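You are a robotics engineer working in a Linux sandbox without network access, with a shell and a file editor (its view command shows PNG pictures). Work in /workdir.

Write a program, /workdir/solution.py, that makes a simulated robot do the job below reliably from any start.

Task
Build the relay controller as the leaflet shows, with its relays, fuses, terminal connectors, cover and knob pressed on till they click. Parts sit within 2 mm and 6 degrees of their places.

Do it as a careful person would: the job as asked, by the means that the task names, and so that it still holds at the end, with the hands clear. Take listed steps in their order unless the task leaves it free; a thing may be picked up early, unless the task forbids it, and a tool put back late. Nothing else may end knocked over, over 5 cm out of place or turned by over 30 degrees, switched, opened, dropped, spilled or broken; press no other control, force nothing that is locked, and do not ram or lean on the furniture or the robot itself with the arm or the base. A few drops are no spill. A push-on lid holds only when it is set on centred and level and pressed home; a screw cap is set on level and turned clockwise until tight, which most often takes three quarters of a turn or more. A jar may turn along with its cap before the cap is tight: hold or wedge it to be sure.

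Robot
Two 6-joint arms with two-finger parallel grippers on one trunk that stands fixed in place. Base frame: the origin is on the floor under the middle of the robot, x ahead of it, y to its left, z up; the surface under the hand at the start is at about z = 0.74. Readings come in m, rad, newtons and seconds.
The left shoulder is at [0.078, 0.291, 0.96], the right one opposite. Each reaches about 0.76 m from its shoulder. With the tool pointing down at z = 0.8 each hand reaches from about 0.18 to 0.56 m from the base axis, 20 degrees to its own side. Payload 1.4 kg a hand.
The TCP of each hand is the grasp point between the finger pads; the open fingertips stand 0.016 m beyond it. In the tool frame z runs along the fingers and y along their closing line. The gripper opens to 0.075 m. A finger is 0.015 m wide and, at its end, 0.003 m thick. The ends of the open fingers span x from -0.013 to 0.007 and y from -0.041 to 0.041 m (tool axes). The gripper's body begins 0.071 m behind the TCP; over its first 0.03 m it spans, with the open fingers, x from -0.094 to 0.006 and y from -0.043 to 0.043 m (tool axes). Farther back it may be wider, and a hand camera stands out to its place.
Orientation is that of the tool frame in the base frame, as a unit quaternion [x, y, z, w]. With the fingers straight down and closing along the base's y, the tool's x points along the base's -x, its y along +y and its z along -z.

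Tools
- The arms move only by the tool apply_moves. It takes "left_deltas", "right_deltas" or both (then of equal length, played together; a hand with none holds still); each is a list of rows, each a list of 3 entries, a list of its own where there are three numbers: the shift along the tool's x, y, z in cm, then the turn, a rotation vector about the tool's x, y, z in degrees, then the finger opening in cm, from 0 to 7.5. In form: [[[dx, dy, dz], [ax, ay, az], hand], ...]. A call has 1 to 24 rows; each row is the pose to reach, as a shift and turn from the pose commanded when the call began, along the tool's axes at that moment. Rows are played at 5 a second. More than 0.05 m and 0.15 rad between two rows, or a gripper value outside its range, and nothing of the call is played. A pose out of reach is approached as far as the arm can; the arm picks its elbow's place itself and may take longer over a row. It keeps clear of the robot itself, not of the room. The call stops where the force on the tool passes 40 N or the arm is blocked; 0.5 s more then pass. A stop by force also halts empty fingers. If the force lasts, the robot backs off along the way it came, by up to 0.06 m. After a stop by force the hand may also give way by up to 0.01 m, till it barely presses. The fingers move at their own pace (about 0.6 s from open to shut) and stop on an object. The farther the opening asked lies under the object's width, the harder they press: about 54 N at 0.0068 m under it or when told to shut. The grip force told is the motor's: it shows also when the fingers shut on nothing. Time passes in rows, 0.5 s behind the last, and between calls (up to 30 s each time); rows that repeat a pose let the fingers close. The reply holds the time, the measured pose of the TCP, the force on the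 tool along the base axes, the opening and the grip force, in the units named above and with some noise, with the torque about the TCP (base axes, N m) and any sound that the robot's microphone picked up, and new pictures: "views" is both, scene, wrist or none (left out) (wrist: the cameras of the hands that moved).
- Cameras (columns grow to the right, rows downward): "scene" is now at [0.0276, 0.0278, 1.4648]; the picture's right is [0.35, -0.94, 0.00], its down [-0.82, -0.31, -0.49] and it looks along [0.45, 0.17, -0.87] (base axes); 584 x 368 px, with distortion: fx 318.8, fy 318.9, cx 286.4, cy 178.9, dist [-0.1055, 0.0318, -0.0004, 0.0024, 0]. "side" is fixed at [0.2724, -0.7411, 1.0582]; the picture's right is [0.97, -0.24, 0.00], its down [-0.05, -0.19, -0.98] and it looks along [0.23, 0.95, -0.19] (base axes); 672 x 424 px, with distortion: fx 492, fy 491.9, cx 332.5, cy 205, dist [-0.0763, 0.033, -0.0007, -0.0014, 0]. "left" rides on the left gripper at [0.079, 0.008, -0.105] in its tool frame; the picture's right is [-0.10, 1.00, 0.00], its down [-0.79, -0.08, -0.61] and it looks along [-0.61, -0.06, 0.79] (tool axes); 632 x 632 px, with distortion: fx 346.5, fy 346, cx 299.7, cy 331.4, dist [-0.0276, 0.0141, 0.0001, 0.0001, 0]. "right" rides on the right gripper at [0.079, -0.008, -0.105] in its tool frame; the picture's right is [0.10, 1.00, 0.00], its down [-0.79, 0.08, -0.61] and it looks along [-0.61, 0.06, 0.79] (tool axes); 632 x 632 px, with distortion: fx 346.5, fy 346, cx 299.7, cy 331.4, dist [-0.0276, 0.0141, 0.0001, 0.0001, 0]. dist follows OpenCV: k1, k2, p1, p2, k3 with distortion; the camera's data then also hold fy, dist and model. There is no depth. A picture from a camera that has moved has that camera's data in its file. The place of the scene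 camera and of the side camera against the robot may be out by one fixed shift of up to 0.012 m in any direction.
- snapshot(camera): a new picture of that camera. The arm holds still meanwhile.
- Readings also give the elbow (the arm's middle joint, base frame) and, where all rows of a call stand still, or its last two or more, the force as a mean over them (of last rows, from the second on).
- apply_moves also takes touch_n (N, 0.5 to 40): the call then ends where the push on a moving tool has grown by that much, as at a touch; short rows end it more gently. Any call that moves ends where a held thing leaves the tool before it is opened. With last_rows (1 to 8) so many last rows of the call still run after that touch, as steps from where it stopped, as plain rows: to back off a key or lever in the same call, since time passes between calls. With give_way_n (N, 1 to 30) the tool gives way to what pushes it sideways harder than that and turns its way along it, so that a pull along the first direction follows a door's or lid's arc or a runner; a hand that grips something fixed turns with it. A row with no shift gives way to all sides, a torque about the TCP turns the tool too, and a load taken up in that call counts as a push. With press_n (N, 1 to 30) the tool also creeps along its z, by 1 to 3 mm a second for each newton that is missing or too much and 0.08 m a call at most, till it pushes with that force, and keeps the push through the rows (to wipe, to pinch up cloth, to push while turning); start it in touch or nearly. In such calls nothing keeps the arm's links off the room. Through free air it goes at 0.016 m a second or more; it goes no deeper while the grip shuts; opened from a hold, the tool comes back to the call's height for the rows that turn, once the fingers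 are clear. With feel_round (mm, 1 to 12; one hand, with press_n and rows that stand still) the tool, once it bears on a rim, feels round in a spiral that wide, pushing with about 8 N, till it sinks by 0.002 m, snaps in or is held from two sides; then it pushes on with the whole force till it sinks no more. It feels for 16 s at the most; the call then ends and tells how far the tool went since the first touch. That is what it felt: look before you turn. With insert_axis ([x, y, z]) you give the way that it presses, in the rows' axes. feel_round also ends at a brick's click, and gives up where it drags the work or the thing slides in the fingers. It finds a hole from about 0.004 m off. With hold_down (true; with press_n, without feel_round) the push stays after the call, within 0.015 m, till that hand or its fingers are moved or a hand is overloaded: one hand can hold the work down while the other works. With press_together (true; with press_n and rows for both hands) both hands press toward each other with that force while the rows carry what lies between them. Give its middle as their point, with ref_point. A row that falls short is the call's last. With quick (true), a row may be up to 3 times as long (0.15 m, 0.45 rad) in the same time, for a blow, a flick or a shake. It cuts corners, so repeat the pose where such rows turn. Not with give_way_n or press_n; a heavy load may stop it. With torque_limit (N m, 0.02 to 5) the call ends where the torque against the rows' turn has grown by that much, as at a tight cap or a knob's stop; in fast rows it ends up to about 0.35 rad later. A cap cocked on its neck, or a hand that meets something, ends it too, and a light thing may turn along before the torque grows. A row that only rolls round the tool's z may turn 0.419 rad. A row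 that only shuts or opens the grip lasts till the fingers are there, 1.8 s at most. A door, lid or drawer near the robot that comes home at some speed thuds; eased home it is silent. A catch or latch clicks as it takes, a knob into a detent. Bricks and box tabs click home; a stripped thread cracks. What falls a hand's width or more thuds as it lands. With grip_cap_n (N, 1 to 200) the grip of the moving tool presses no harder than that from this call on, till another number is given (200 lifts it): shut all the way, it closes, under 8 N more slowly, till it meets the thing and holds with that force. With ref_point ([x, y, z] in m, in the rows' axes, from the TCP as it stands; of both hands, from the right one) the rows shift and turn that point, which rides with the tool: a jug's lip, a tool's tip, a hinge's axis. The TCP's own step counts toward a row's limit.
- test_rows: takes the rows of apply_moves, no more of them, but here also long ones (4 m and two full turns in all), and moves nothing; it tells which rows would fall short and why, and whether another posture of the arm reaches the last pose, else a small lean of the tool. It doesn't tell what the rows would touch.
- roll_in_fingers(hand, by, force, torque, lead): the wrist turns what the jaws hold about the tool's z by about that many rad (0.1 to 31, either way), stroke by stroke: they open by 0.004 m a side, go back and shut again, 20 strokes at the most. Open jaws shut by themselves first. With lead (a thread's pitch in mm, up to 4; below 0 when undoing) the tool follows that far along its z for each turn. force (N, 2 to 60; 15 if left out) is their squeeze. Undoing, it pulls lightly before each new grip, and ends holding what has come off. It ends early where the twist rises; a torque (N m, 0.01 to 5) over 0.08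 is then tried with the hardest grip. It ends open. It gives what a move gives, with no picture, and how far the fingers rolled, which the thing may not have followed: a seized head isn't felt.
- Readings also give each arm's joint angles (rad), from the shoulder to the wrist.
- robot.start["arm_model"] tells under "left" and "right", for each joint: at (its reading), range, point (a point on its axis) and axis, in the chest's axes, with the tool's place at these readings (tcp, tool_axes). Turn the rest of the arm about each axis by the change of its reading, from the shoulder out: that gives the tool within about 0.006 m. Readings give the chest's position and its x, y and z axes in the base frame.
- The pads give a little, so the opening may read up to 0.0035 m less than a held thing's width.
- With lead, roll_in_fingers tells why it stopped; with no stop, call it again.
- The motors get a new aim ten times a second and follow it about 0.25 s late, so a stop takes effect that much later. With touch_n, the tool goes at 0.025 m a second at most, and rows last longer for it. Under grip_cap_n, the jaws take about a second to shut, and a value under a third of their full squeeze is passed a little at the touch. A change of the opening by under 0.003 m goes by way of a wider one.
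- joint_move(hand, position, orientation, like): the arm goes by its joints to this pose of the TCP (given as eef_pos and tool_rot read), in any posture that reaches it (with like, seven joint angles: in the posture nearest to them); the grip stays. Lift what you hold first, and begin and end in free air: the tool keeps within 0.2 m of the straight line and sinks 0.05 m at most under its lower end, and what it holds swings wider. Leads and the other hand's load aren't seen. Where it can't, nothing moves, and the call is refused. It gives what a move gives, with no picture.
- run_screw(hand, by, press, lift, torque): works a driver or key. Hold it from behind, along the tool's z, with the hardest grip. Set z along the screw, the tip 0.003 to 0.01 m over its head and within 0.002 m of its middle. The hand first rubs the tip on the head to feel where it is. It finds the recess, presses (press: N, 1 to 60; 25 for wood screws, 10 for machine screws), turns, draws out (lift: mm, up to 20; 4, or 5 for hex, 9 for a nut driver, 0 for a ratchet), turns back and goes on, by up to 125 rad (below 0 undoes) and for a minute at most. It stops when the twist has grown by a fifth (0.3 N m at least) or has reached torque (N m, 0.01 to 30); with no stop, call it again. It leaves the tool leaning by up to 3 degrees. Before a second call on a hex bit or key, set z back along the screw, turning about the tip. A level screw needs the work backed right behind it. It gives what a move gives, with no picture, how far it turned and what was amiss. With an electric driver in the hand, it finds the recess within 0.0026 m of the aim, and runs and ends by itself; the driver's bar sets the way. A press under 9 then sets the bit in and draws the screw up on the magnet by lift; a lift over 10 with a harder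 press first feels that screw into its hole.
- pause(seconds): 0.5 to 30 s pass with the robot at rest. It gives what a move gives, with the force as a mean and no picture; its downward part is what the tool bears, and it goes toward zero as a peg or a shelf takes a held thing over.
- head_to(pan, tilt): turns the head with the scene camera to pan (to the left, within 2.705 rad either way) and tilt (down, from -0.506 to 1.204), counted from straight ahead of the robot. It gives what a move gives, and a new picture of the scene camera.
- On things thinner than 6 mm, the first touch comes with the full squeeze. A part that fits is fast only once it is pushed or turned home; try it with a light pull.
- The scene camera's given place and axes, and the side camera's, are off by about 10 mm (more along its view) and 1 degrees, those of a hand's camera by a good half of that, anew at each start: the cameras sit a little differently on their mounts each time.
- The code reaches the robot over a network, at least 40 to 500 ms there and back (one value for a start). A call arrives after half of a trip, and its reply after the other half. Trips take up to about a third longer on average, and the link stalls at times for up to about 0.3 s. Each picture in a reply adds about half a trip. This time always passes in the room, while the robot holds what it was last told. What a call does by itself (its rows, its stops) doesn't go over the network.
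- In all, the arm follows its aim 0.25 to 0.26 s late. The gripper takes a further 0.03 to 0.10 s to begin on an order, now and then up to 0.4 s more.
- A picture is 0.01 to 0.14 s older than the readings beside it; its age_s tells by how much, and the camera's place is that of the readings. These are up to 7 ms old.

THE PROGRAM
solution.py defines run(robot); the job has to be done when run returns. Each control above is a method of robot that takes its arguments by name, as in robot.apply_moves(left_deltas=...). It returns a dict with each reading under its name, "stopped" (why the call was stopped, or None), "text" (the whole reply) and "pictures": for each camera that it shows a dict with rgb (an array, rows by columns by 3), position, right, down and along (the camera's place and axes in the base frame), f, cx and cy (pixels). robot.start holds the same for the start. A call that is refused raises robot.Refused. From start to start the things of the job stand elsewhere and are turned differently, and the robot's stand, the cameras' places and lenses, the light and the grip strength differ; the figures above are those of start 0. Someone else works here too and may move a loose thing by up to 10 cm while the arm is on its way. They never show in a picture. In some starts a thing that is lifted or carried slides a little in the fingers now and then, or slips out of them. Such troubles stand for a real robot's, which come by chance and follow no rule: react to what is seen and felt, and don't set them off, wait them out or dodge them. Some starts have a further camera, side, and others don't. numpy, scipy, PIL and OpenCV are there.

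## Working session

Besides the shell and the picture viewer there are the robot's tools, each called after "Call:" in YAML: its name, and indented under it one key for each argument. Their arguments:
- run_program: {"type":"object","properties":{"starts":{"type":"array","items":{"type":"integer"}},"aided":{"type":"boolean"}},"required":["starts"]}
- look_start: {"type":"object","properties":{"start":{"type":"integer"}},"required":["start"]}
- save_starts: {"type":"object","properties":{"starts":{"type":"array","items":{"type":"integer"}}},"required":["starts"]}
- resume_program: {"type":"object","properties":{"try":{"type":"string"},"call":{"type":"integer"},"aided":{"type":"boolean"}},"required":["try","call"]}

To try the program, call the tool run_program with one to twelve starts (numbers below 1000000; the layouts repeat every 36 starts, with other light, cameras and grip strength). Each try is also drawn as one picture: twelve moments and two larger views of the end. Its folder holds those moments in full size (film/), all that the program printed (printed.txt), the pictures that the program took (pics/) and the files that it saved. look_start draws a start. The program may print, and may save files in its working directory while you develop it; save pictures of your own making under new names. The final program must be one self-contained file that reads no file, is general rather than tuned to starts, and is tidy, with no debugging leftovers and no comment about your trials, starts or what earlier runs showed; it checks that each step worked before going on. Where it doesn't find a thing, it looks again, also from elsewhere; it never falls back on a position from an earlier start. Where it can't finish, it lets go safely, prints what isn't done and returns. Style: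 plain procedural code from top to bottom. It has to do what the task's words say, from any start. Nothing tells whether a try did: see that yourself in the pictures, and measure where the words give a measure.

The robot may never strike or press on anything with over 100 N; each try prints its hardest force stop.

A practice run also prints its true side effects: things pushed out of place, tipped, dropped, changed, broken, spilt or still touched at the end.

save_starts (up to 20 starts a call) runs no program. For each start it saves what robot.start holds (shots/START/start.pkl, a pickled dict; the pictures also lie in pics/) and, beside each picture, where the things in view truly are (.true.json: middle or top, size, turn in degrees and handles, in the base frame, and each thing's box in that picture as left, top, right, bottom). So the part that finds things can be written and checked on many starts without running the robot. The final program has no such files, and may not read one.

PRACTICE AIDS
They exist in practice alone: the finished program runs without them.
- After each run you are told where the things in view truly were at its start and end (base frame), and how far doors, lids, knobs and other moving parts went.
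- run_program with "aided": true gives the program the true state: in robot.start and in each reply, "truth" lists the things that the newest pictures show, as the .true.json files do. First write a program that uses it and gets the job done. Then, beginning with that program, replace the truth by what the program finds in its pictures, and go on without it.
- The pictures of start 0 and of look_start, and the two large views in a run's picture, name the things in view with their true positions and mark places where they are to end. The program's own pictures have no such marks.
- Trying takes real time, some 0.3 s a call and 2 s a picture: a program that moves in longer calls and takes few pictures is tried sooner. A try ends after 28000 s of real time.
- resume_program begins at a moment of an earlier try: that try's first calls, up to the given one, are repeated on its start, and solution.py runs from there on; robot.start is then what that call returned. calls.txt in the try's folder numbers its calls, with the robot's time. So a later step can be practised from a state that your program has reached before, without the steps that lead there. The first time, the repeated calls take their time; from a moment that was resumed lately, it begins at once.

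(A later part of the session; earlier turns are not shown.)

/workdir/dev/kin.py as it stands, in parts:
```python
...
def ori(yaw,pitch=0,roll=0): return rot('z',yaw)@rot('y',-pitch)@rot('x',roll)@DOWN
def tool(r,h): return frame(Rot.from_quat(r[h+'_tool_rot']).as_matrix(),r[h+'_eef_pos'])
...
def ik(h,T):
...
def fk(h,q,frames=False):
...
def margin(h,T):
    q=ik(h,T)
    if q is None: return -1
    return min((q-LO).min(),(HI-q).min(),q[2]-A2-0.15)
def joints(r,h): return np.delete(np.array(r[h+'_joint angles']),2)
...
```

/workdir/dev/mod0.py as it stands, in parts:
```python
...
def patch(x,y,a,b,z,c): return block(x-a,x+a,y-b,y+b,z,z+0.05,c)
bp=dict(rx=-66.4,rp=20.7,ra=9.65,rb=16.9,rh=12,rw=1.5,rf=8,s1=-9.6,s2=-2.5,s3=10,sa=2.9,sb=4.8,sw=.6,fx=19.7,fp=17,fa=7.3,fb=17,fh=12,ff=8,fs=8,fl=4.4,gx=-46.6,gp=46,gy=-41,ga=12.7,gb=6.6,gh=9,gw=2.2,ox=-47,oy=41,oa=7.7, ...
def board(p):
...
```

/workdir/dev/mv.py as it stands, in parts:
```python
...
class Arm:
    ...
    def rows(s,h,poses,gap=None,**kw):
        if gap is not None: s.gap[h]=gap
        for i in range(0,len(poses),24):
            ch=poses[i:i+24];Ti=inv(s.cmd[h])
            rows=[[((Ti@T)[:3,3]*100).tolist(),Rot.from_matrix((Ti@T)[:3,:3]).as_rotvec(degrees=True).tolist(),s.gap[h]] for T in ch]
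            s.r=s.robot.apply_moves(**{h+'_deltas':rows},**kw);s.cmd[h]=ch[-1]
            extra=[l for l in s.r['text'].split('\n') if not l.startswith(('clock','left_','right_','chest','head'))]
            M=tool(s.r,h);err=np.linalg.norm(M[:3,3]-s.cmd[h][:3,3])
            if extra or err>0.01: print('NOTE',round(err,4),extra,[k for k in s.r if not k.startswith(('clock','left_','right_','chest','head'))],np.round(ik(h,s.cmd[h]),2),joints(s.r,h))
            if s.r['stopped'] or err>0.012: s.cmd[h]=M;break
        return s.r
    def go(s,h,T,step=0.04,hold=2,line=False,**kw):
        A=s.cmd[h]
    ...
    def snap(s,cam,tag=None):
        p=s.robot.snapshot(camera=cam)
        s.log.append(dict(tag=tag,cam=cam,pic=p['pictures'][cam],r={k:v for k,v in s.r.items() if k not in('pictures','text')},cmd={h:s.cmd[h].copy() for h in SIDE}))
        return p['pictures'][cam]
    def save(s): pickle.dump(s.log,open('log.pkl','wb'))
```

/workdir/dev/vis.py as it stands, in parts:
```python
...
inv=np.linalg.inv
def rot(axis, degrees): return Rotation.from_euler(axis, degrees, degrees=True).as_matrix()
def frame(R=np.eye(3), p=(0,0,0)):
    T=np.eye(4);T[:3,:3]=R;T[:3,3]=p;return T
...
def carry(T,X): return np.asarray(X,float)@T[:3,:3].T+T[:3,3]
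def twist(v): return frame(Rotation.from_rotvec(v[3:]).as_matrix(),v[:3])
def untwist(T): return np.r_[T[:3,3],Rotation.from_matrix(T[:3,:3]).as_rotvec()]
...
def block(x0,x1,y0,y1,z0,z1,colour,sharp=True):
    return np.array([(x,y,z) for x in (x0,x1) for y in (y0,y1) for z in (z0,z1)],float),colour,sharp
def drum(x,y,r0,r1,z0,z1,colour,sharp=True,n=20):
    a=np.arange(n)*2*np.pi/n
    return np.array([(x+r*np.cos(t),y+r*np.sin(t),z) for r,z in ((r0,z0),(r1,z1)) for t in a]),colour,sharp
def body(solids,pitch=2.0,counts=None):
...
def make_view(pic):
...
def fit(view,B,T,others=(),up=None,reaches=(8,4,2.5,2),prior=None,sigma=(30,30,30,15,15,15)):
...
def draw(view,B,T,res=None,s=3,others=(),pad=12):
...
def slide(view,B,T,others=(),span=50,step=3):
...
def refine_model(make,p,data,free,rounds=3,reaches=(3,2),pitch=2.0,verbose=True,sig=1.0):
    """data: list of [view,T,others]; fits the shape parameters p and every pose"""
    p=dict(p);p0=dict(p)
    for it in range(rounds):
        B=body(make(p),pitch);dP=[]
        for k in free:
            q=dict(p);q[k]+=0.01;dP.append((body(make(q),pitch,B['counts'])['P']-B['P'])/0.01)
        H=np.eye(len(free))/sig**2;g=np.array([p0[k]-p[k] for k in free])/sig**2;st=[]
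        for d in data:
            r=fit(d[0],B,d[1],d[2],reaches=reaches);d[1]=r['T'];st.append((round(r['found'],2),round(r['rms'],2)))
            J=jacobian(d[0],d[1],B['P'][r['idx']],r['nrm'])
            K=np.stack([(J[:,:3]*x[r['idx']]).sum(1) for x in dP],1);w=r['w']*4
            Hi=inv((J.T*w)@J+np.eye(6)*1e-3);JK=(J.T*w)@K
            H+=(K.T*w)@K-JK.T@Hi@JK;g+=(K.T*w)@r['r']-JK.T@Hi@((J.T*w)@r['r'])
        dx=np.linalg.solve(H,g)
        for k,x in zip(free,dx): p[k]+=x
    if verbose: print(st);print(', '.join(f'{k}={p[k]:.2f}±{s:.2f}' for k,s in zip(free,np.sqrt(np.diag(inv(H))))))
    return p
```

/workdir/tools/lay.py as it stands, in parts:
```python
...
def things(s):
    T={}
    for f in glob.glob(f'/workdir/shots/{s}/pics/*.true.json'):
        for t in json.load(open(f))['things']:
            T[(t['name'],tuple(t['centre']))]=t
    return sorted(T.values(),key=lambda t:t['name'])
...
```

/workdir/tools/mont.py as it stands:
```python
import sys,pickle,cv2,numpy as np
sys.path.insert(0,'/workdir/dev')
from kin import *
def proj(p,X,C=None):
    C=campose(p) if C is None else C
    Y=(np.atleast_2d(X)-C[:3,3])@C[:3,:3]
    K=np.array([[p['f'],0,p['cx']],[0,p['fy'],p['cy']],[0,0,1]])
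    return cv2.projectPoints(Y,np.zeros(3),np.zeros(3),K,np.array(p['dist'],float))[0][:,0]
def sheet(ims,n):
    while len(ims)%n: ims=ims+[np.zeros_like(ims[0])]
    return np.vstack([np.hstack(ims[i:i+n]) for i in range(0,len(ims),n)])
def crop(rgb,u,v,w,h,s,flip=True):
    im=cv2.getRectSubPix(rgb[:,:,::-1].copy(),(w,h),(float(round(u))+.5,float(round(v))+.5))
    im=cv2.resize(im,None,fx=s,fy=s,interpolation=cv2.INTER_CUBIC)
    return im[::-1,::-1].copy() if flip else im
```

View /workdir/v.png

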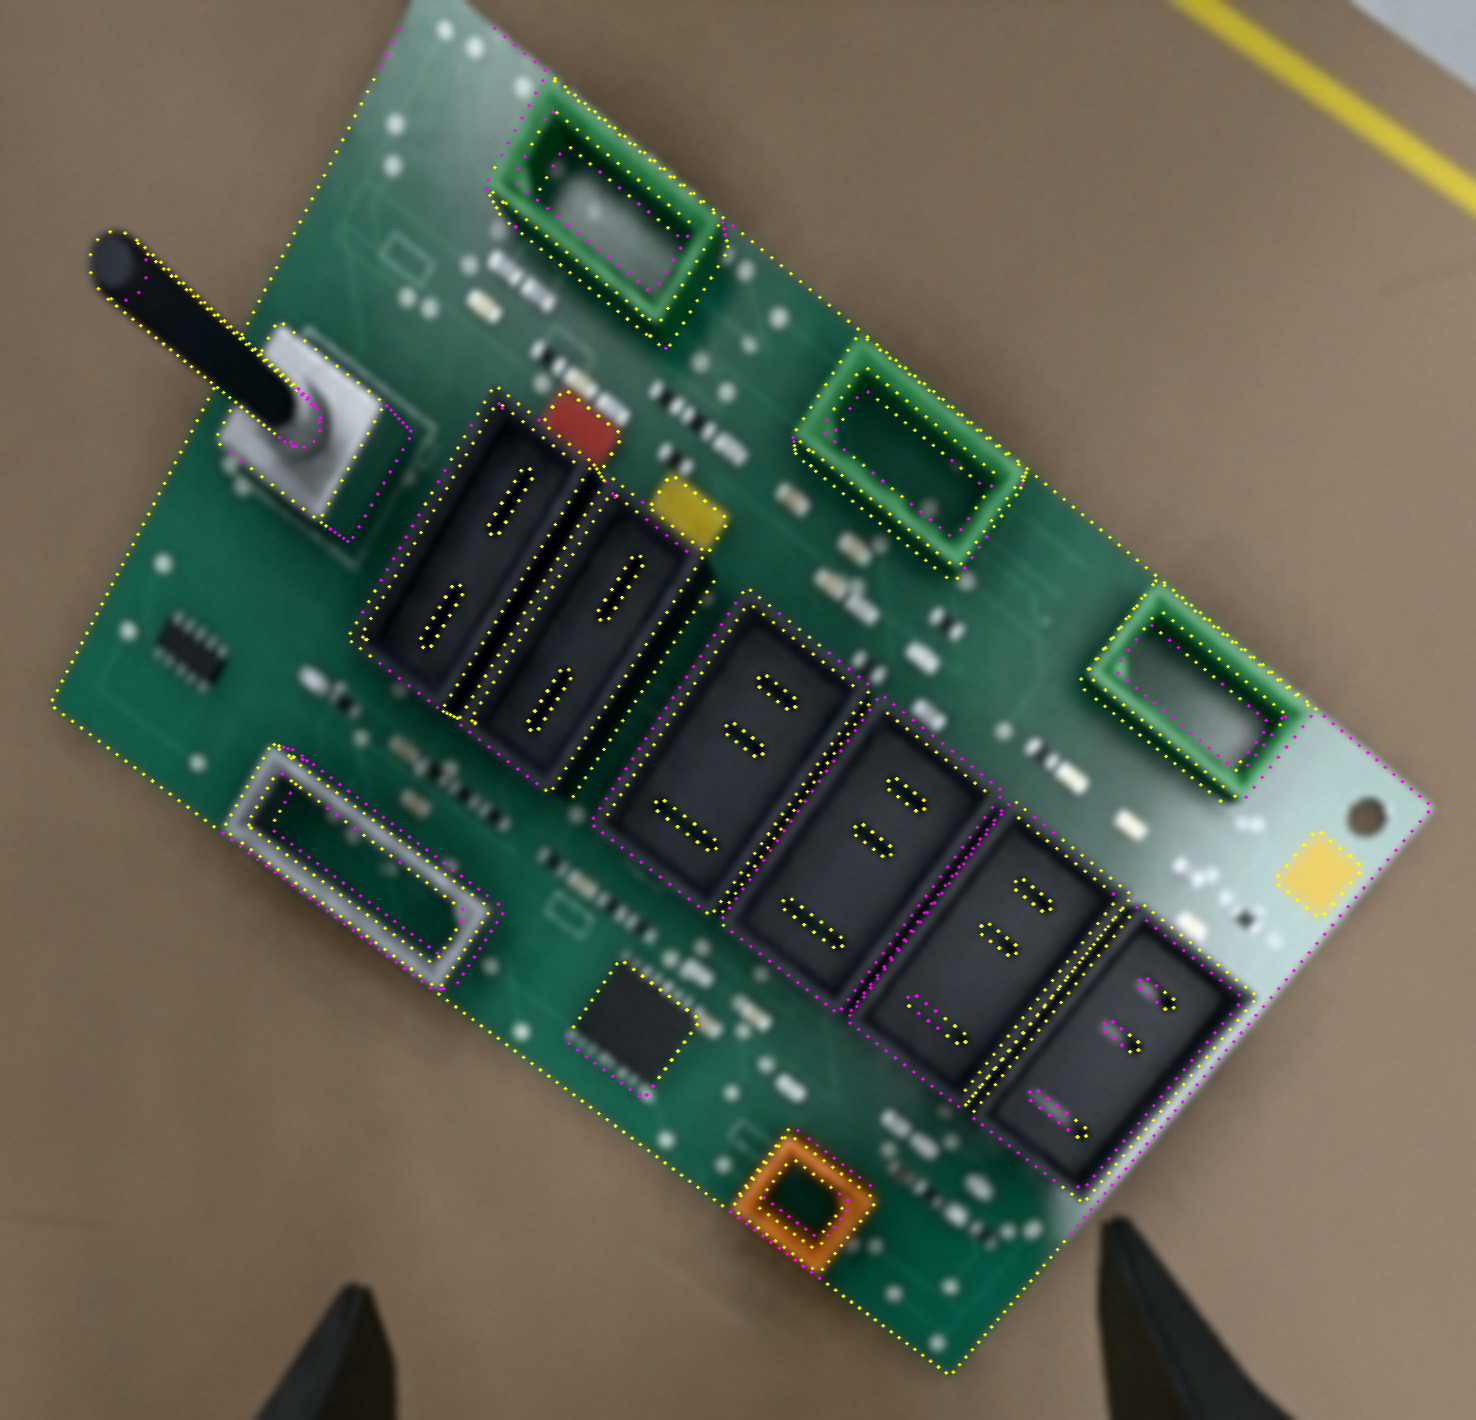

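```bash
cd /workdir; cat >> dev/mod0.py <<'E'
SHELL=(200,203,205);NAVY=(40,70,115)
hp=dict(L=89,W=54,H=16,li=80.5,wi=50.5,fl=2,r1=44,r2=15,rw=1.3,rh=8,gi=86,go=90,gw=30,gh=22,ci=82,cw=27.5,mx=-85,my=-42,ma=2.5,mb=8)
def housing(p):
    globals().update({'_'+k:v for k,v in p.items()})
    S=[block(-_li,_li,-_wi,_wi,0,_fl,SHELL,False)]
    for s in(-1,1):
        S+=[block(*sorted((s*_li,s*_L)),-_W,_W,0,_H,SHELL),block(-_li,_li,*sorted((s*_wi,s*_W)),0,_H,SHELL)]
        S+=[block(-_li,_li,s*r-_rw,s*r+_rw,_fl,_rh,SHELL) for r in(_r1,_r2)]
        S+=[block(*sorted((s*_gi,s*_go)),-_cw,_cw,_H,_gh,SHELL)]+[block(*sorted((s*_ci,s*_go)),*sorted((t*_cw,t*_gw)),_H,_gh,SHELL) for t in(-1,1)]
    return S+[patch(_mx,_my,_ma,_mb,_H,YELLOW)]
cp=dict(L=85,W=27,H=37,l0=-79,l1=27,lw=21,hx=63,hr=4,rr=15)
def cover(p):
    globals().update({'_'+k:v for k,v in p.items()})
    return [block(-_L,_L,-_W,_W,0,_H,(215,220,225)),block(_l0,_l1,-_lw,_lw,_H,_H+.05,NAVY),drum(_hx,0,_hr,_hr,_H,_H+.05,(25,20,20),n=12)]
E
cat > tools/b3.py <<'E'
import sys,pickle; sys.path[:0]=['/workdir/tools','/workdir/dev']
from mod0 import *
from lay import things
from mont import sheet
def collect(name,B,z,runs=(('006_start7',7),('005_start24',24)),span=60,reaches=(10,6,4,3,2),minf=0.4):
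    data=[]
    for run,s in runs:
        L=pickle.load(open(f'/workdir/runs/{run}/log.pkl','rb'));t=[t for t in things(s) if name in t['name']][0]
        W=frame(rot('z',t['yaw']),[t['centre'][0]*1000,t['centre'][1]*1000,z])
        for i,e in enumerate(L):
            if name not in e['tag'][0]: continue
            v=make_view(e['pic']);T=slide(v,B,inv(v['read'])@W,span=span)
            r=fit(v,B,T,reaches=reaches);d=untwist(inv(v['read'])@W@inv(r['T']))
            print(run,i,np.round(e['tag'][1:]),round(r['found'],2),np.round(d[:3],1),np.round(np.degrees(d[3:]),1))
            if r['found']>minf: data.append([v,r['T'],()])
    return data
if __name__=='__main__':
    data=collect('housing',body(housing(hp)),740,minf=0.3)
    p=refine_model(housing,hp,data,[k for k in hp if k not in('W',)],rounds=6,reaches=(4,3),sig=2)
    B=body(housing(p),1.5);pickle.dump((p,data),open('/workdir/hfit.pkl','wb'))
    cv2.imwrite('/workdir/v.png',draw(data[7][0],B,data[7][1],fit(data[7][0],B,data[7][1],reaches=(2,)),4))
    data=collect('cover',body(cover(cp)),740,runs=(('005_start24',24),))
    p=refine_model(cover,cp,data,[k for k in cp if k not in('L','rr')],rounds=4,reaches=(4,3),sig=2)
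E
sed -i "s/st.append((round(r\['found'\],2),round(r\['rms'\],2)))/st.append(f\"{r['found']:.2f}\/{r['rms']:.2f}\")/" dev/vis.py; python3 tools/b3.py
```

```text
006_start7 0 [-3.  0.  0.] 0.62 [  4.1 -10.8   1.5] [-2.3 -1.1  0.1]
006_start7 1 [-3. 25.  0.] 0.63 [ 5.4 -8.4 -0. ] [-2.5 -1.6  0.1]
006_start7 2 [-58. -10.   0.] 0.56 [-2.6 -8.3  4.4] [-0.8  1.   1.2]
006_start7 3 [-113.    0.    0.] 0.64 [ 0.1 -1.1  1.7] [1.  1.3 2. ]
006_start7 4 [-113.  -25.    0.] 0.47 [-9.9 -7.3  1.8] [-1.2  3.   1.4]
006_start7 5 [ 52. -10.   0.] 0.53 [ 9.6 -6.6 -0.2] [-0.4 -3.4 -1.1]
006_start7 6 [107.   0.   0.] 0.62 [ 4.7  1.8 -2.9] [ 2.6 -2.3 -0.8]
006_start7 7 [107. -25.   0.] 0.51 [ 1.3 14.1  6.5] [ 6.5 -2.4 -0.1]
006_start7 8 [107.  25.   0.] 0.59 [ 3.9  2.8 -2.8] [ 4.4 -1.1 -0.8]
006_start7 9 [-113.   25.    0.] 0.62 [ 2.1 -2.9 -2.3] [1.1 1.2 3.1]
005_start24 0 [-27.   0.   0.] 0.63 [ 2.3 12.2 15.6] [3.1 2.  5.5]
005_start24 1 [-27.  25.   0.] 0.68 [ 4.6  8.3 16.9] [2.4 1.2 5.5]
005_start24 2 [-82. -10.   0.] 0.53 [ 8.8 15.7 13.5] [5.  0.9 3.7]
005_start24 3 [-137.    0.    0.] 0.58 [19.5  4.1  6.9] [ 2.9 -4.5  0.4]
005_start24 4 [-137.  -25.    0.] 0.68 [8.1 3.9 3. ] [2.8 0.  2.9]
005_start24 5 [ 28. -10.   0.] 0.54 [  3.7 -15.    6.8] [-5.6  1.8  4. ]
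005_start24 6 [83.  0.  0.] 0.31 [-28.1  21.6  11.4] [ 3.7 10.   6.2]
005_start24 7 [ 83. -25.   0.] 0.29 [32.4 25.9 20.1] [ 4.  -2.2  2.4]
005_start24 8 [-27. -25.   0.] 0.54 [22.3 11.3 14.5] [ 1.5 -2.7  2.9]
['0.85/0.27', '0.71/0.23', '0.84/0.24', '0.83/0.28', '0.76/0.25', '0.83/0.29', '0.84/0.26', '0.45/0.34', '0.81/0.24', '0.78/0.24', '0.90/0.24', '0.79/0.24', '0.92/0.22', '0.86/0.24', '0.90/0.23', '0.95/0.22', '0.34/0.40', '0.90/0.25']
L=89.89±0.02, H=15.30±0.06, li=79.35±0.01, wi=49.68±0.01, fl=3.31±0.06, r1=43.91±0.01, r2=14.97±0.01, rw=1.49±0.01, rh=8.11±0.06, gi=85.08±0.02, go=90.49±0.03, gw=30.77±0.04, gh=20.27±0.07, ci=81.06±0.03, cw=27.06±0.03, mx=-85.71±0.03, my=-41.44±0.08, ma=2.75±0.02, mb=8.88±0.08
005_start24 30 [ 1. 25.  0.] 0.78 [-1.3  3.5 14.1] [1.7 1.1 3.7]
005_start24 31 [-109.    0.    0.] 0.77 [13.6  5.6 10. ] [ 1.  -3.   0.6]
005_start24 32 [-109.  -25.    0.] 0.86 [ 7.  16.2 11.9] [ 4.3 -0.3  2. ]
005_start24 33 [111.   0.   0.] 0.87 [11.8 -6.8 14.1] [-2.5 -1.1  2.6]
005_start24 34 [111. -25.   0.] 0.88 [-5.2 -7.8 16.3] [-2.2  4.7  4.1]
['1.00/0.16', '0.95/0.13', '0.91/0.13', '1.00/0.13', '0.97/0.25']
W=27.10±0.02, H=36.30±0.09, l0=-79.75±0.06, l1=27.01±0.05, lw=20.56±0.01, hx=62.89±0.05, hr=4.58±0.03
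```

View /workdir/v.png

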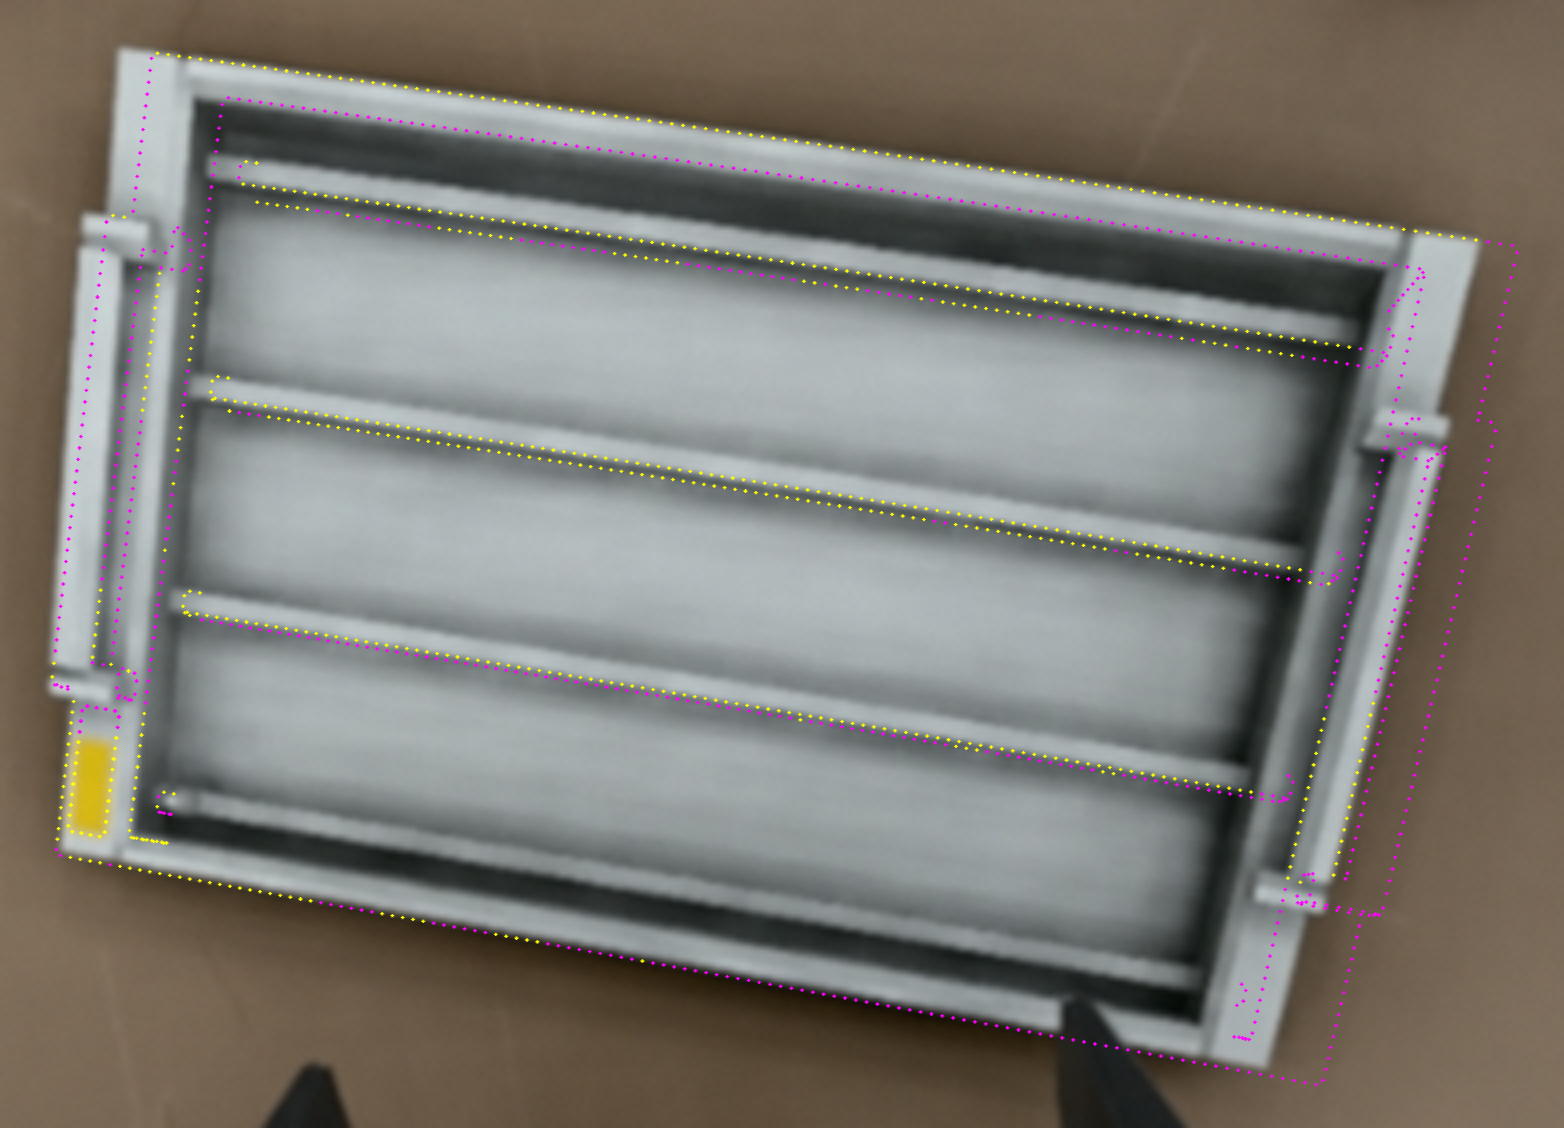

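```bash
cd /workdir; python3 - <<'E'
s=open('dev/mv.py').read()
a=s.index("            extra=[l for");b=s.index("        return s.r\n    def go")
s=s[:a]+"""            short=[k for k in s.r if 'out of reach' in k]
            if s.r['stopped'] or short:
                print('NOTE',s.r['stopped'],[s.r[k] for k in short]);s.cmd[h]=tool(s.r,h);break
"""+s[b:]
open('dev/mv.py','w').write(s)
E
cat > solution.py <<'E'
import sys; sys.path.insert(0,'/workdir/dev')
from mv import *
def run(robot):
    A=Arm(robot);tr=robot.start['truth'];rng=np.random.default_rng(0)
    A.go('right',frame(ori(-30),[0.25,-0.45,0.95]))
    h='left'
    for name,n in(('board',26),('housing',22)):
        t=[t for t in tr if name in t['name']][0];c=np.array(t['centre']);k=0
        az=np.degrees(np.arctan2(c[1]-.3,c[0]-.06))
        P=[]
        while len(P)<n:
            R=ori(az+rng.uniform(-110,110),rng.uniform(-30,45),rng.uniform(-15,15))
            z=rng.uniform(0.07,0.16)
            T=frame(R,c-R@np.array([0.03-rng.uniform(0,.35)*(z-0.07),rng.uniform(-.04,.04),z]))
            if margin(h,T)>0.12 and T[2,3]>0.845 and T[0,3]>0.22 and T[0,3]<0.6: P.append(T)
        for T in P:
            A.go(h,T,hold=3);A.snap(h,(name,'big'))
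    t=[t for t in tr if 'board' in t['name']][0];c=np.array(t['centre'])
    az=np.degrees(np.arctan2(c[1]-.3,c[0]-.06))
    T=frame(ori(az),c+np.array([0,0,0.075]));A.go(h,T,hold=3);A.snap(h,('board','small'))
    for ax in range(3):
        for d in (1,1,1,2,-1,-1,-1,-2):
            T=T.copy();T[ax,3]+=d/1000;A.rows(h,[T]*3);A.snap(h,('board','small'))
    for d in(1,1,-1,-1,-2,2):
        T=T@frame(rot('z',d));A.rows(h,[T]*3);A.snap(h,('board','small'))
    T=frame(ori(0,-20),[0.3,0.45,1.0]);A.go(h,T)
    for g in(7.5,5,3,1.4,0):
        A.rows(h,[T]*6,gap=g);A.snap(h,('finger',g))
    A.save()
E
```

```text
(no output)
```

Call:
run_program:
  starts: [24,14,30]
  aided: true

```text
start 24: the program crashed; ended at 272 s after 165 calls; force stops 0; side effects: none; picture: runs/007_start24/film.png
truly, at the start (base frame, m): grey controller housing middle [0.318, 0.168, 0.751], turned 3.0 degrees; green controller board middle [0.322, 0.513, 0.768], turned -93.0 degrees; blue plug-in relay middle [0.36, 0.064, 0.756], turned -28.0 degrees; blue plug-in relay middle [0.418, 0.075, 0.756], turned -72.0 degrees; blue plug-in relay middle [0.251, -0.013, 0.756], turned 126.0 degrees; blue plug-in relay middle [0.609, -0.032, 0.756], turned 130.0 degrees; yellow blade fuse middle [0.541, -0.26, 0.744], turned 22.0 degrees; red blade fuse middle [0.48, 0.041, 0.744], turned -96.0 degrees; green terminal connector middle [0.5, 0.103, 0.752], turned -106.0 degrees; green terminal connector middle [0.22, -0.269, 0.752], turned -159.0 degrees; green terminal connector middle [0.409, -0.294, 0.752], turned 49.0 degrees; orange terminal connector middle [0.532, -0.098, 0.752], turned 151.0 degrees; grey terminal connector middle [0.335, -0.323, 0.752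], turned -79.0 degrees; grey controller cover middle [0.546, 0.308, 0.758], turned 99.0 degrees; black knob middle [0.371, 0.004, 0.748], turned -88.0 degrees; white parts tray middle [0.38, -0.15, 0.746], turned -90.0 degrees
truly, at the end (base frame, m): grey controller housing middle [0.318, 0.168, 0.751], turned 3.0 degrees; green controller board middle [0.322, 0.513, 0.768], turned -93.0 degrees; blue plug-in relay middle [0.36, 0.064, 0.756], turned -28.0 degrees; blue plug-in relay middle [0.418, 0.075, 0.756], turned -72.0 degrees; blue plug-in relay middle [0.251, -0.013, 0.756], turned 126.0 degrees; blue plug-in relay middle [0.609, -0.032, 0.756], turned 130.0 degrees; yellow blade fuse middle [0.541, -0.26, 0.744], turned 22.0 degrees; red blade fuse middle [0.48, 0.041, 0.744], turned -96.0 degrees; green terminal connector middle [0.5, 0.103, 0.752], turned -106.0 degrees; green terminal connector middle [0.22, -0.269, 0.752], turned -159.0 degrees; green terminal connector middle [0.409, -0.294, 0.752], turned 49.0 degrees; orange terminal connector middle [0.532, -0.098, 0.752], turned 151.0 degrees; grey terminal connector middle [0.335, -0.323, 0.752], turned -79.0 degrees; grey controller cover middle [0.546, 0.308, 0.758], turned 99.0 degrees; black knob middle [0.371, 0.004, 0.748], turned -88.0 degrees; white parts tray middle [0.38, -0.15, 0.746], turned -90.0 degrees
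NOTE None ["row 13 (row 13: the arm would meet the robot's body; short by 0.002 m and 0.052 rad)"]
NOTE None ["row 1 (row 1: the arm would meet the robot's body; short by 0.006 m and 0.14 rad)"]
NOTE None ["row 1 (row 1: the arm would meet the robot's body; short by 0.009 m and 0.122 rad)"]
NOTE None ['row 5 (row 5: joint 4 at its end (1 is at the shoulder); short by 0.011 m and 0.052 rad)']
Traceback (most recent call last):
  File "solution.py", line 28, in run
    A.rows(h,[T]*6,gap=g);A.snap(h,('finger',g))
    ~~~~~~^^^^^^^^^^^^^^^
  File "/workdir/dev/mv.py", line 10, in rows
    s.r=s.robot.apply_moves(**{h+'_deltas':rows},**kw);s.cmd[h]=ch[-1]
        ~~~~~~~~~~~~~~~~~~~^^^^^^^^^^^^^^^^^^^^^^^^^^^
Refused: row 1 steps farther than a row can; nothing moved

start 14: the program ran to its end; ended at 238 s after 171 calls; force stops 0; side effects: none; picture: runs/007_start14/film.png
truly, at the start (base frame, m): grey controller housing middle [0.496, 0.161, 0.751], turned 172.0 degrees; green controller board middle [0.297, 0.361, 0.768], turned -83.0 degrees; blue plug-in relay middle [0.248, -0.202, 0.756], turned 139.0 degrees; blue plug-in relay middle [0.538, -0.091, 0.756], turned -178.0 degrees; blue plug-in relay middle [0.438, 0.037, 0.756], turned 175.0 degrees; blue plug-in relay middle [0.232, 0.188, 0.756], turned -165.0 degrees; yellow blade fuse middle [0.511, 0.027, 0.744], turned -69.0 degrees; red blade fuse middle [0.406, -0.314, 0.744], turned -65.0 degrees; green terminal connector middle [0.232, 0.13, 0.752], turned 108.0 degrees; green terminal connector middle [0.364, 0.167, 0.752], turned -166.0 degrees; green terminal connector middle [0.326, -0.223, 0.752], turned 13.0 degrees; orange terminal connector middle [0.511,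 -0.17, 0.752], turned 147.0 degrees; grey terminal connector middle [0.586, -0.17, 0.752], turned -24.0 degrees; grey controller cover middle [0.511, 0.363, 0.758], turned 29.0 degrees; black knob middle [0.329, 0.124, 0.748], turned -10.0 degrees; white parts tray middle [0.38, -0.1, 0.746], turned -90.0 degrees
truly, at the end (base frame, m): grey controller housing middle [0.496, 0.161, 0.751], turned 172.0 degrees; green controller board middle [0.297, 0.361, 0.768], turned -83.0 degrees; blue plug-in relay middle [0.248, -0.202, 0.756], turned 139.0 degrees; blue plug-in relay middle [0.538, -0.091, 0.756], turned -178.0 degrees; blue plug-in relay middle [0.438, 0.037, 0.756], turned 175.0 degrees; blue plug-in relay middle [0.232, 0.188, 0.756], turned -165.0 degrees; yellow blade fuse middle [0.511, 0.027, 0.744], turned -69.0 degrees; red blade fuse middle [0.406, -0.314, 0.744], turned -65.0 degrees; green terminal connector middle [0.232, 0.13, 0.752], turned 108.0 degrees; green terminal connector middle [0.364, 0.167, 0.752], turned -166.0 degrees; green terminal connector middle [0.326, -0.223, 0.752], turned 13.0 degrees; orange terminal connector middle [0.511, -0.17, 0.752], turned 147.0 degrees; grey terminal connector middle [0.586, -0.17, 0.752], turned -24.0 degrees; grey controller cover middle [0.511, 0.363, 0.758], turned 29.0 degrees; black knob middle [0.329, 0.124, 0.748], turned -10.0 degrees; white parts tray middle [0.38, -0.1, 0.746], turned -90.0 degrees
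NOTE None ["row 6 (row 6: the arm would meet the robot's body; short by 0.01 m and 0.035 rad)"]
NOTE None ["row 6 (row 6: the arm would meet the robot's body; short by 0.006 m and 0.105 rad)"]
NOTE None ["row 9 (row 9: the arm would meet the robot's body; short by 0.005 m and 0.087 rad)"]
NOTE None ["row 1 (row 1: the arm would meet the robot's body; short by 0.002 m and 0.07 rad)"]
NOTE None ["row 1 (row 1: the arm would meet the robot's body; short by 0.029 m and 0.105 rad)"]
NOTE None ["row 1 (row 1: the arm would meet the robot's body; short by 0.003 m and 0.14 rad)"]
NOTE None ["row 10 (row 10: the arm would meet the robot's body; short by 0.002 m and 0.07 rad)"]
NOTE None ["row 1 (row 1: the arm would meet the robot's body; short by 0.001 m and 0.122 rad)"]
NOTE None ["row 1 (row 1: the arm would meet the robot's body; short by 0.008 m and 0.122 rad)"]
NOTE None ["row 6 (row 6: the arm would meet the robot's body; short by 0.001 m and 0.052 rad)"]
NOTE None ['row 5 (row 5: joint 4 at its end (1 is at the shoulder); short by 0.032 m and 0.087 rad)']
NOTE None ['row 1 (row 1: joint 4 at its end (1 is at the shoulder); short by 0.036 m and 0.087 rad)']
NOTE None ['row 1 (row 1: joint 4 at its end (1 is at the shoulder); short by 0.037 m and 0.087 rad)']
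NOTE None ['row 1 (row 1: joint 4 at its end (1 is at the shoulder); short by 0.036 m and 0.087 rad)']
NOTE None ['row 1 (row 1: joint 4 at its end (1 is at the shoulder); short by 0.034 m and 0.087 rad)']
NOTE None ['row 1 (row 1: joint 4 at its end (1 is at the shoulder); short by 0.036 m and 0.087 rad)']

start 30: the program ran to its end; ended at 238 s after 172 calls; force stops 0; side effects: none; picture: runs/007_start30/film.png
truly, at the start (base frame, m): grey controller housing middle [0.349, 0.153, 0.751], turned -175.0 degrees; green controller board middle [0.32, 0.38, 0.768], turned 28.0 degrees; blue plug-in relay middle [0.477, 0.208, 0.756], turned -80.0 degrees; blue plug-in relay middle [0.368, 0.047, 0.756], turned -75.0 degrees; blue plug-in relay middle [0.258, -0.116, 0.756], turned -142.0 degrees; blue plug-in relay middle [0.26, -0.201, 0.756], turned 33.0 degrees; yellow blade fuse middle [0.487, 0.119, 0.744], turned 49.0 degrees; red blade fuse middle [0.251, 0.027, 0.744], turned 71.0 degrees; green terminal connector middle [0.325, 0.01, 0.752], turned -172.0 degrees; green terminal connector middle [0.523, -0.055, 0.752], turned -30.0 degrees; green terminal connector middle [0.439, -0.323, 0.752], turned -177.0 degrees; orange terminal connector middle [0.262, -0.318, 0.752], turned -155.0 degrees; grey terminal connector middle [0.485, 0.023, 0.752], turned 144.0 degrees; grey controller cover middle [0.499, 0.425, 0.758], turned 69.0 degrees; black knob middle [0.575, 0.057, 0.748], turned 10.0 degrees; white parts tray middle [0.38, -0.15, 0.746], turned -90.0 degrees
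truly, at the end (base frame, m): grey controller housing middle [0.349, 0.153, 0.751], turned -175.0 degrees; green controller board middle [0.32, 0.38, 0.768], turned 28.0 degrees; blue plug-in relay middle [0.477, 0.208, 0.756], turned -80.0 degrees; blue plug-in relay middle [0.368, 0.047, 0.756], turned -75.0 degrees; blue plug-in relay middle [0.258, -0.116, 0.756], turned -142.0 degrees; blue plug-in relay middle [0.26, -0.201, 0.756], turned 33.0 degrees; yellow blade fuse middle [0.487, 0.119, 0.744], turned 49.0 degrees; red blade fuse middle [0.251, 0.027, 0.744], turned 71.0 degrees; green terminal connector middle [0.325, 0.01, 0.752], turned -172.0 degrees; green terminal connector middle [0.523, -0.055, 0.752], turned -30.0 degrees; green terminal connector middle [0.439, -0.323, 0.752], turned -177.0 degrees; orange terminal connector middle [0.262, -0.318, 0.752], turned -155.0 degrees; grey terminal connector middle [0.485, 0.023, 0.752], turned 144.0 degrees; grey controller cover middle [0.499, 0.425, 0.758], turned 69.0 degrees; black knob middle [0.575, 0.057, 0.748], turned 10.0 degrees; white parts tray middle [0.38, -0.15, 0.746], turned -90.0 degrees
NOTE None ["row 4 (row 4: the arm would meet the robot's body; short by 0.004 m and 0.122 rad)"]
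NOTE None ['row 4 (row 4: joint 4 at its end (1 is at the shoulder); short by 0.004 m and 0.017 rad)']
NOTE None ['row 1 (row 1: joint 4 at its end (1 is at the shoulder); short by 0.038 m and 0.105 rad)']
NOTE None ['row 1 (row 1: joint 4 at its end (1 is at the shoulder); short by 0.036 m and 0.105 rad)']
NOTE None ['row 1 (row 1: joint 4 at its end (1 is at the shoulder); short by 0.038 m and 0.105 rad)']
NOTE None ['row 1 (row 1: joint 4 at its end (1 is at the shoulder); short by 0.037 m and 0.105 rad)']
NOTE None ['row 1 (row 1: joint 4 at its end (1 is at the shoulder); short by 0.037 m and 0.087 rad)']
```

```bash
cd /workdir; python3 - <<'E'
s=open('dev/mod0.py').read()
s+='''
bp.update(rx=-66,rp=21,ra=9.8,rb=17.2,rh=10.7,rw=1.3,rf=6.9,s1=-10,s2=-3,s3=10,sa=2.93,sb=4.93,sw=.8,fx=20,fp=17,fa=7.3,fb=17.2,fh=12.6,ff=8.85,fs=8,fl=4.45,gx=-46,gp=46,gy=-41,ga=12.75,gb=6.64,gh=7.7,gw=2.4,ox=-46,oy=41,oa=7.75,yx=30,ya=17.85,ex=63,ea=7.9,eh=10.7,sr=2.9,sh=53.5,mx=-74,my=-35,ma=4.1,py=-20.85,pa=4.7,pb=2.6,cx=-12,cy=37.2,ca=7,ch=.6)
hp.update(L=89.9,H=15.3,li=79.4,wi=49.7,fl=3.3,r1=44,r2=15,rw=1.5,rh=8.1,gi=85.1,go=90.3,gw=30.7,gh=20.4,ci=81.1,cw=27.1,mx=-85.7,my=-41.4,ma=2.75,mb=8.9)
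cp.update(W=27.05,H=36.5,l0=-79.8,l1=27,lw=20.55,hx=63,hr=4.55)
'''
open('dev/mod0.py','w').write(s)
E
cat > tools/c1.py <<'E'
import sys,pickle; sys.path[:0]=['/workdir/tools','/workdir/dev']
from mod0 import *
from lay import things
Bs={'board':(body(board(bp)),741.6),'housing':(body(housing(hp)),740)}
for run,s in [(a,int(a.split('start')[1])) for a in sys.argv[1:]]:
    L=pickle.load(open(f'/workdir/runs/{run}/log.pkl','rb'));out=[]
    for e in L:
        name=e['tag'][0]
        if name not in Bs: continue
        B,z=Bs[name];t=[t for t in things(s) if name in t['name']][0]
        W=frame(rot('z',t['yaw']),[t['centre'][0]*1000,t['centre'][1]*1000,z])
        v=make_view(e['pic']);best=None
        T0=slide(v,B,inv(v['read'])@W,span=60)
        for d in [np.zeros(6)]+[np.random.randn(6)*[3,3,6,.03,.03,.04] for _ in range(6)]:
            r=fit(v,B,T0@twist(d),reaches=(10,6,4,3,2))
            if best is None or r['found']>best['found']: best=r
            if best['found']>0.72: break
        out.append(dict(name=name,tag=e['tag'],T=best['T'],H=best.get('H'),found=best['found'],W=W,read=v['read'],r=e['r'],cmd=e['cmd']))
    print(run,[round(float(o['found']),2) for o in out])
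    pickle.dump(out,open(f'/workdir/runs/{run}/poses.pkl','wb'))
E
export OMP_NUM_THREADS=1 OPENBLAS_NUM_THREADS=1; python3 tools/c1.py 007_start14 & python3 tools/c1.py 007_start30; wait
cat > tools/c2.py <<'E'
import sys,pickle; sys.path[:0]=['/workdir/tools','/workdir/dev']
import kin
from vis import *
from scipy.optimize import least_squares
np.set_printoptions(precision=2,suppress=True,linewidth=170)
def mm(T): T=T.copy();T[:3,3]*=1000;return T
def grav(q):
    T,F=kin.fk('left',q,True);AX=[(2,-1),(1,1),(1,1),(1,1),(0,1),(2,1)]
    M=[(1,1.0,[0,0,.13]),(2,1.0,[-.04,0,.13]),(3,.4,[0,0,-.04]),(5,.9,[0,0,-.06]),(5,.1,[-.12,0,-.06])]
    tau=np.zeros(6)
    for j in range(6):
        a=F[j][:3,AX[j][0]]*AX[j][1]
        for k,m,c in M:
            if k>=j: tau[j]+=a@np.cross(carry(F[k],c)-F[j][:3,3],[0,0,-9.8*m])
    return tau
for run in sys.argv[1:]:
    O=[o for o in pickle.load(open(f'/workdir/runs/{run}/poses.pkl','rb')) if o['found']>0.62]
    for o in O:
        o['q']=kin.joints(o['r'],'left');o['tau']=grav(o['q'])
    X0=inv(mm(kin.fk('left',O[0]['q'])))@O[0]['read']
    for o in O:
        Tt=o['read']@inv(X0);Tt[:3,3]/=1000;o['q']=kin.ik('left',Tt)
    big=[o for o in O if o['tag'][1]=='big']
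    def err(x,o):
        q=o['q']+x[:6]/57.3+x[18:24]/57.3*o['tau']+x[24:30]/57.3*np.tanh(o['tau']/0.05)+x[30:36]/57.3*(o['q']-[0,.7,1.5,1,1.57,0])
        C=mm(kin.fk('left',q))@X0@twist(np.r_[x[6:9],x[9:12]/57.3]);k=12 if o['name']=='board' else 15
        W=o['W']@frame(rot('z',x[k+2]),[x[k],x[k+1],0])
        d=untwist(inv(C@o['T'])@W);return np.r_[W[:3,:3]@d[:3],W[:3,:3]@d[3:]*57.3]
    for nm,sg in(('offs',[3]*6+[6]*3+[1]*3+[.4]*6+[1e-3]*18),('+flex',[3]*6+[6]*3+[1]*3+[.4]*6+[1]*6+[1e-3]*12),('+play',[3]*6+[6]*3+[1]*3+[.4]*6+[1]*12+[1e-3]*6),('+gain',[3]*6+[6]*3+[1]*3+[.4]*6+[1]*18)):
        s=least_squares(lambda x:np.r_[np.concatenate([err(x,o)/[1,1,1,.3,.3,.3] for o in big]),x/sg],np.zeros(36),loss='soft_l1')
        E=np.array([err(s.x,o) for o in big]);print(run,nm,len(big),'rms',np.sqrt((E**2).mean(0)))
        if nm in('offs','+gain'): print('   off',s.x[:6],'cam',s.x[6:12],'flex',s.x[18:24],'play',s.x[24:30],'gain',s.x[30:])
    sm=[o for o in O if o['tag'][1]=='small']
    if run==sys.argv[1]:
      for o in sm:
        f=lambda o:np.r_[o['cmd']['left'][:3,3]*1000,(o['read']@inv(X0))[:3,3],(o['W']@inv(o['T'])@inv(X0))[:3,3]]
        d=untwist((o['W']@inv(o['T']))@inv(sm[0]['W']@inv(sm[0]['T'])))[3:]*57.3;d2=untwist(o['read']@inv(sm[0]['read']))[3:]*57.3
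        print((f(o)-f(sm[0])).round(1),d2.round(1),d.round(1))
E
python3 tools/c2.py 007_start14 007_start30
```

```text
007_start14 [0.85, 0.82, 0.75, 0.81, 0.81, 0.76, 0.83, 0.81, 0.8, 0.21, 0.5, 0.5, 0.5, 0.29, 0.87, 0.85, 0.82, 0.86, 0.84, 0.79, 0.83, 0.83, 0.83, 0.8, 0.82, 0.82, 0.9, 0.83, 0.76, 0.79, 0.89, 0.82, 0.79, 0.87, 0.88, 0.95, 0.95, 0.81, 0.84, 0.86, 0.9, 0.82, 0.83, 0.94, 0.8, 0.74, 0.93, 0.86, 0.82, 0.82, 0.82, 0.82, 0.83, 0.83, 0.83, 0.82, 0.82, 0.82, 0.82, 0.81, 0.81, 0.81, 0.81, 0.81, 0.81, 0.82, 0.81, 0.81, 0.81, 0.82, 0.81, 0.81, 0.82, 0.81, 0.81, 0.82, 0.82, 0.81, 0.8]
007_start30 [0.87, 0.85, 0.81, 0.83, 0.81, 0.76, 0.4, 0.81, 0.81, 0.85, 0.74, 0.9, 0.78, 0.85, 0.4, 0.78, 0.78, 0.85, 0.77, 0.86, 0.82, 0.42, 0.82, 0.8, 0.86, 0.88, 0.89, 0.82, 0.9, 0.96, 0.77, 0.73, 0.72, 0.74, 0.67, 0.86, 0.71, 0.79, 0.84, 0.95, 0.9, 0.95, 0.63, 0.66, 0.49, 0.55, 0.85, 0.85, 0.35, 0.77, 0.77, 0.34, 0.41, 0.78, 0.35, 0.77, 0.77, 0.42, 0.32, 0.27, 0.82, 0.83, 0.48, 0.42, 0.35, 0.8, 0.8, 0.31, 0.8, 0.79, 0.78, 0.37, 0.79, 0.39, 0.82, 0.81, 0.3, 0.79, 0.78]
007_start14 offs 43 rms [1.13 0.62 0.5  0.24 0.24 0.12]
   off [ 0.1   0.15  0.45 -0.44 -0.29 -3.83] cam [ 1.39 -2.01  5.76  0.01 -0.03  0.22] flex [-0.  0.  0.  0. -0.  0.] play [ 0.  0.  0.  0. -0.  0.] gain [-0.  0.  0. -0.  0.  0.]
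007_start14 +flex 43 rms [0.99 0.55 0.39 0.23 0.17 0.12]
007_start14 +play 43 rms [0.93 0.55 0.42 0.24 0.17 0.12]
007_start14 +gain 43 rms [0.91 0.51 0.4  0.24 0.15 0.11]
   off [ 0.24 -0.33 -0.11 -0.23 -0.25 -3.63] cam [ 1.4  -2.56  6.63 -0.01  0.01  0.24] flex [ 0.    0.06  0.08  0.23 -0.35 -0.03] play [-0.   -0.04 -0.01  0.09  0.02 -0.02] gain [-0.37  0.1   0.27  0.15 -0.3   0.04]
[0. 0. 0. 0. 0. 0. 0. 0. 0.] [ 0.  0. -0.] [-0.  0. -0.]
[ 1.   0.   0.   0.1 -0.2  0.1  0.   0.   0. ] [0. 0. 0.] [-0.  -0.   0.1]
[2.  0.  0.  1.2 0.2 0.  1.3 0.6 0.3] [ 0.1 -0.2  0.1] [ 0.  -0.2  0.2]
[3.  0.  0.  2.8 0.5 0.7 2.7 0.9 0.7] [ 0.1 -0.3  0.1] [ 0.1 -0.3  0.2]
[ 5.   0.   0.   4.1  0.6 -0.1  4.1  1.2  0. ] [ 0.1 -0.3  0.1] [ 0.  -0.3  0.2]
[ 4.   0.   0.   4.1  0.8 -0.1  4.2  1.2  0. ] [ 0.1 -0.3  0.1] [ 0.  -0.3  0.2]
[ 3.   0.   0.   4.   0.9 -0.1  4.1  1.2  0. ] [ 0.1 -0.3  0.2] [ 0.  -0.3  0.2]
[ 2.   0.   0.   3.   0.6 -1.1  3.1  1.  -1. ] [ 0.1 -0.2  0.2] [ 0.  -0.2  0.3]
[ 0.   0.   0.   1.8  0.  -1.3  1.8  0.7 -1.4] [ 0.  -0.1  0.2] [ 0.  -0.   0.3]
[ 0.   1.   0.   1.7  0.5 -1.4  1.8  1.  -1.4] [ 0.  -0.1  0.3] [ 0.  -0.1  0.3]
[ 0.   2.   0.   1.4  2.2 -1.4  1.4  2.5 -1.4] [ 0.  -0.1  0.4] [ 0.  -0.1  0.5]
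[ 0.   3.   0.   1.4  2.5 -1.4  1.4  2.7 -1.3] [ 0.  -0.1  0.4] [ 0.  -0.1  0.5]
[ 0.   5.   0.   0.9  3.9 -1.3  1.1  4.1 -1.3] [ 0.1 -0.1  0.5] [ 0.  -0.1  0.5]
[ 0.   4.   0.   0.9  3.6 -1.2  1.1  4.1 -1.3] [ 0.1 -0.1  0.4] [-0.  -0.1  0.5]
[ 0.   3.   0.   1.1  3.4 -0.9  1.2  4.2 -1. ] [ 0.1 -0.2  0.4] [ 0.  -0.2  0.5]
[ 0.   2.   0.   1.5  2.9 -0.8  1.2  4.2 -0.9] [ 0.1 -0.2  0.3] [ 0.  -0.2  0.5]
[ 0.   0.   0.   1.6  1.6 -0.9  1.5  3.  -0.9] [ 0.1 -0.2  0.2] [ 0.1 -0.2  0.5]
[ 0.   0.   1.   1.6  1.6 -0.9  1.5  2.9 -0.9] [ 0.1 -0.2  0.2] [ 0.1 -0.2  0.5]
[ 0.   0.   2.   1.8  1.5 -0.4  1.8  3.  -0.3] [ 0.1 -0.3  0.2] [ 0.1 -0.3  0.5]
[ 0.   0.   3.   1.9  1.5 -0.3  1.8  2.9 -0.3] [ 0.1 -0.2  0.2] [ 0.1 -0.3  0.5]
[0.  0.  5.  1.2 1.2 1.5 1.3 2.8 1.5] [ 0.1 -0.3  0.2] [ 0.1 -0.4  0.5]
[0.  0.  4.  1.1 1.2 1.6 1.1 2.7 1.6] [ 0.1 -0.2  0.2] [ 0.1 -0.3  0.5]
[0.  0.  3.  1.3 1.2 1.5 1.  2.7 1.6] [ 0.1 -0.3  0.2] [ 0.1 -0.3  0.5]
[0.  0.  2.  1.5 1.2 1.2 1.3 2.7 1.4] [ 0.1 -0.3  0.2] [ 0.1 -0.4  0.5]
[0.  0.  0.  2.4 1.5 1.  2.1 2.9 1. ] [ 0.2 -0.6  0.2] [ 0.2 -0.6  0.5]
[0.  0.  0.  1.8 1.6 0.1 1.6 3.  0.1] [ 0.1 -0.6 -0.2] [ 0.2 -0.6  0.1]
[ 0.   0.   0.   1.6  1.4 -0.3  1.5  2.6 -0.2] [ 0.5 -0.5 -1.2] [ 0.4 -0.5 -0.9]
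[ 0.   0.   0.   1.6  1.1 -0.4  1.6  2.3 -0.2] [ 0.4 -0.5 -0.8] [ 0.4 -0.5 -0.6]
[ 0.   0.   0.   1.3  1.1 -0.5  1.5  1.8 -0.4] [ 0.4 -0.4  0.1] [ 0.4 -0.5  0.1]
[ 0.   0.   0.   1.7  0.6 -0.3  1.6  1.2 -0.4] [ 0.4 -0.4  2.2] [ 0.4 -0.4  2.2]
[ 0.   0.   0.   1.4  1.3 -0.2  1.4  2.2 -0.3] [ 0.4 -0.4  0.8] [ 0.4 -0.4  1. ]
007_start30 offs 43 rms [3.21 1.27 2.13 1.16 0.48 0.19]
   off [0.16 0.09 0.59 0.27 0.81 0.69] cam [ 4.    3.21 13.49 -0.25  0.08 -0.27] flex [ 0. -0.  0.  0. -0.  0.] play [ 0.  0.  0.  0. -0.  0.] gain [-0. -0.  0. -0.  0. -0.]
007_start30 +flex 43 rms [3.1  1.25 2.14 1.14 0.51 0.19]
007_start30 +play 43 rms [3.08 1.19 2.16 1.14 0.51 0.19]
007_start30 +gain 43 rms [3.04 1.19 2.12 1.14 0.48 0.19]
   off [-0.01  0.33 -1.43  1.12  0.81  0.7 ] cam [ 3.92  1.16 15.62 -0.26  0.07 -0.28] flex [ 0.    0.05  0.08 -0.33 -1.21 -0.  ] play [-0.    0.04 -0.14  0.12  0.11 -0.05] gain [-0.33  0.14  0.89  0.25 -0.19 -0.04]
```

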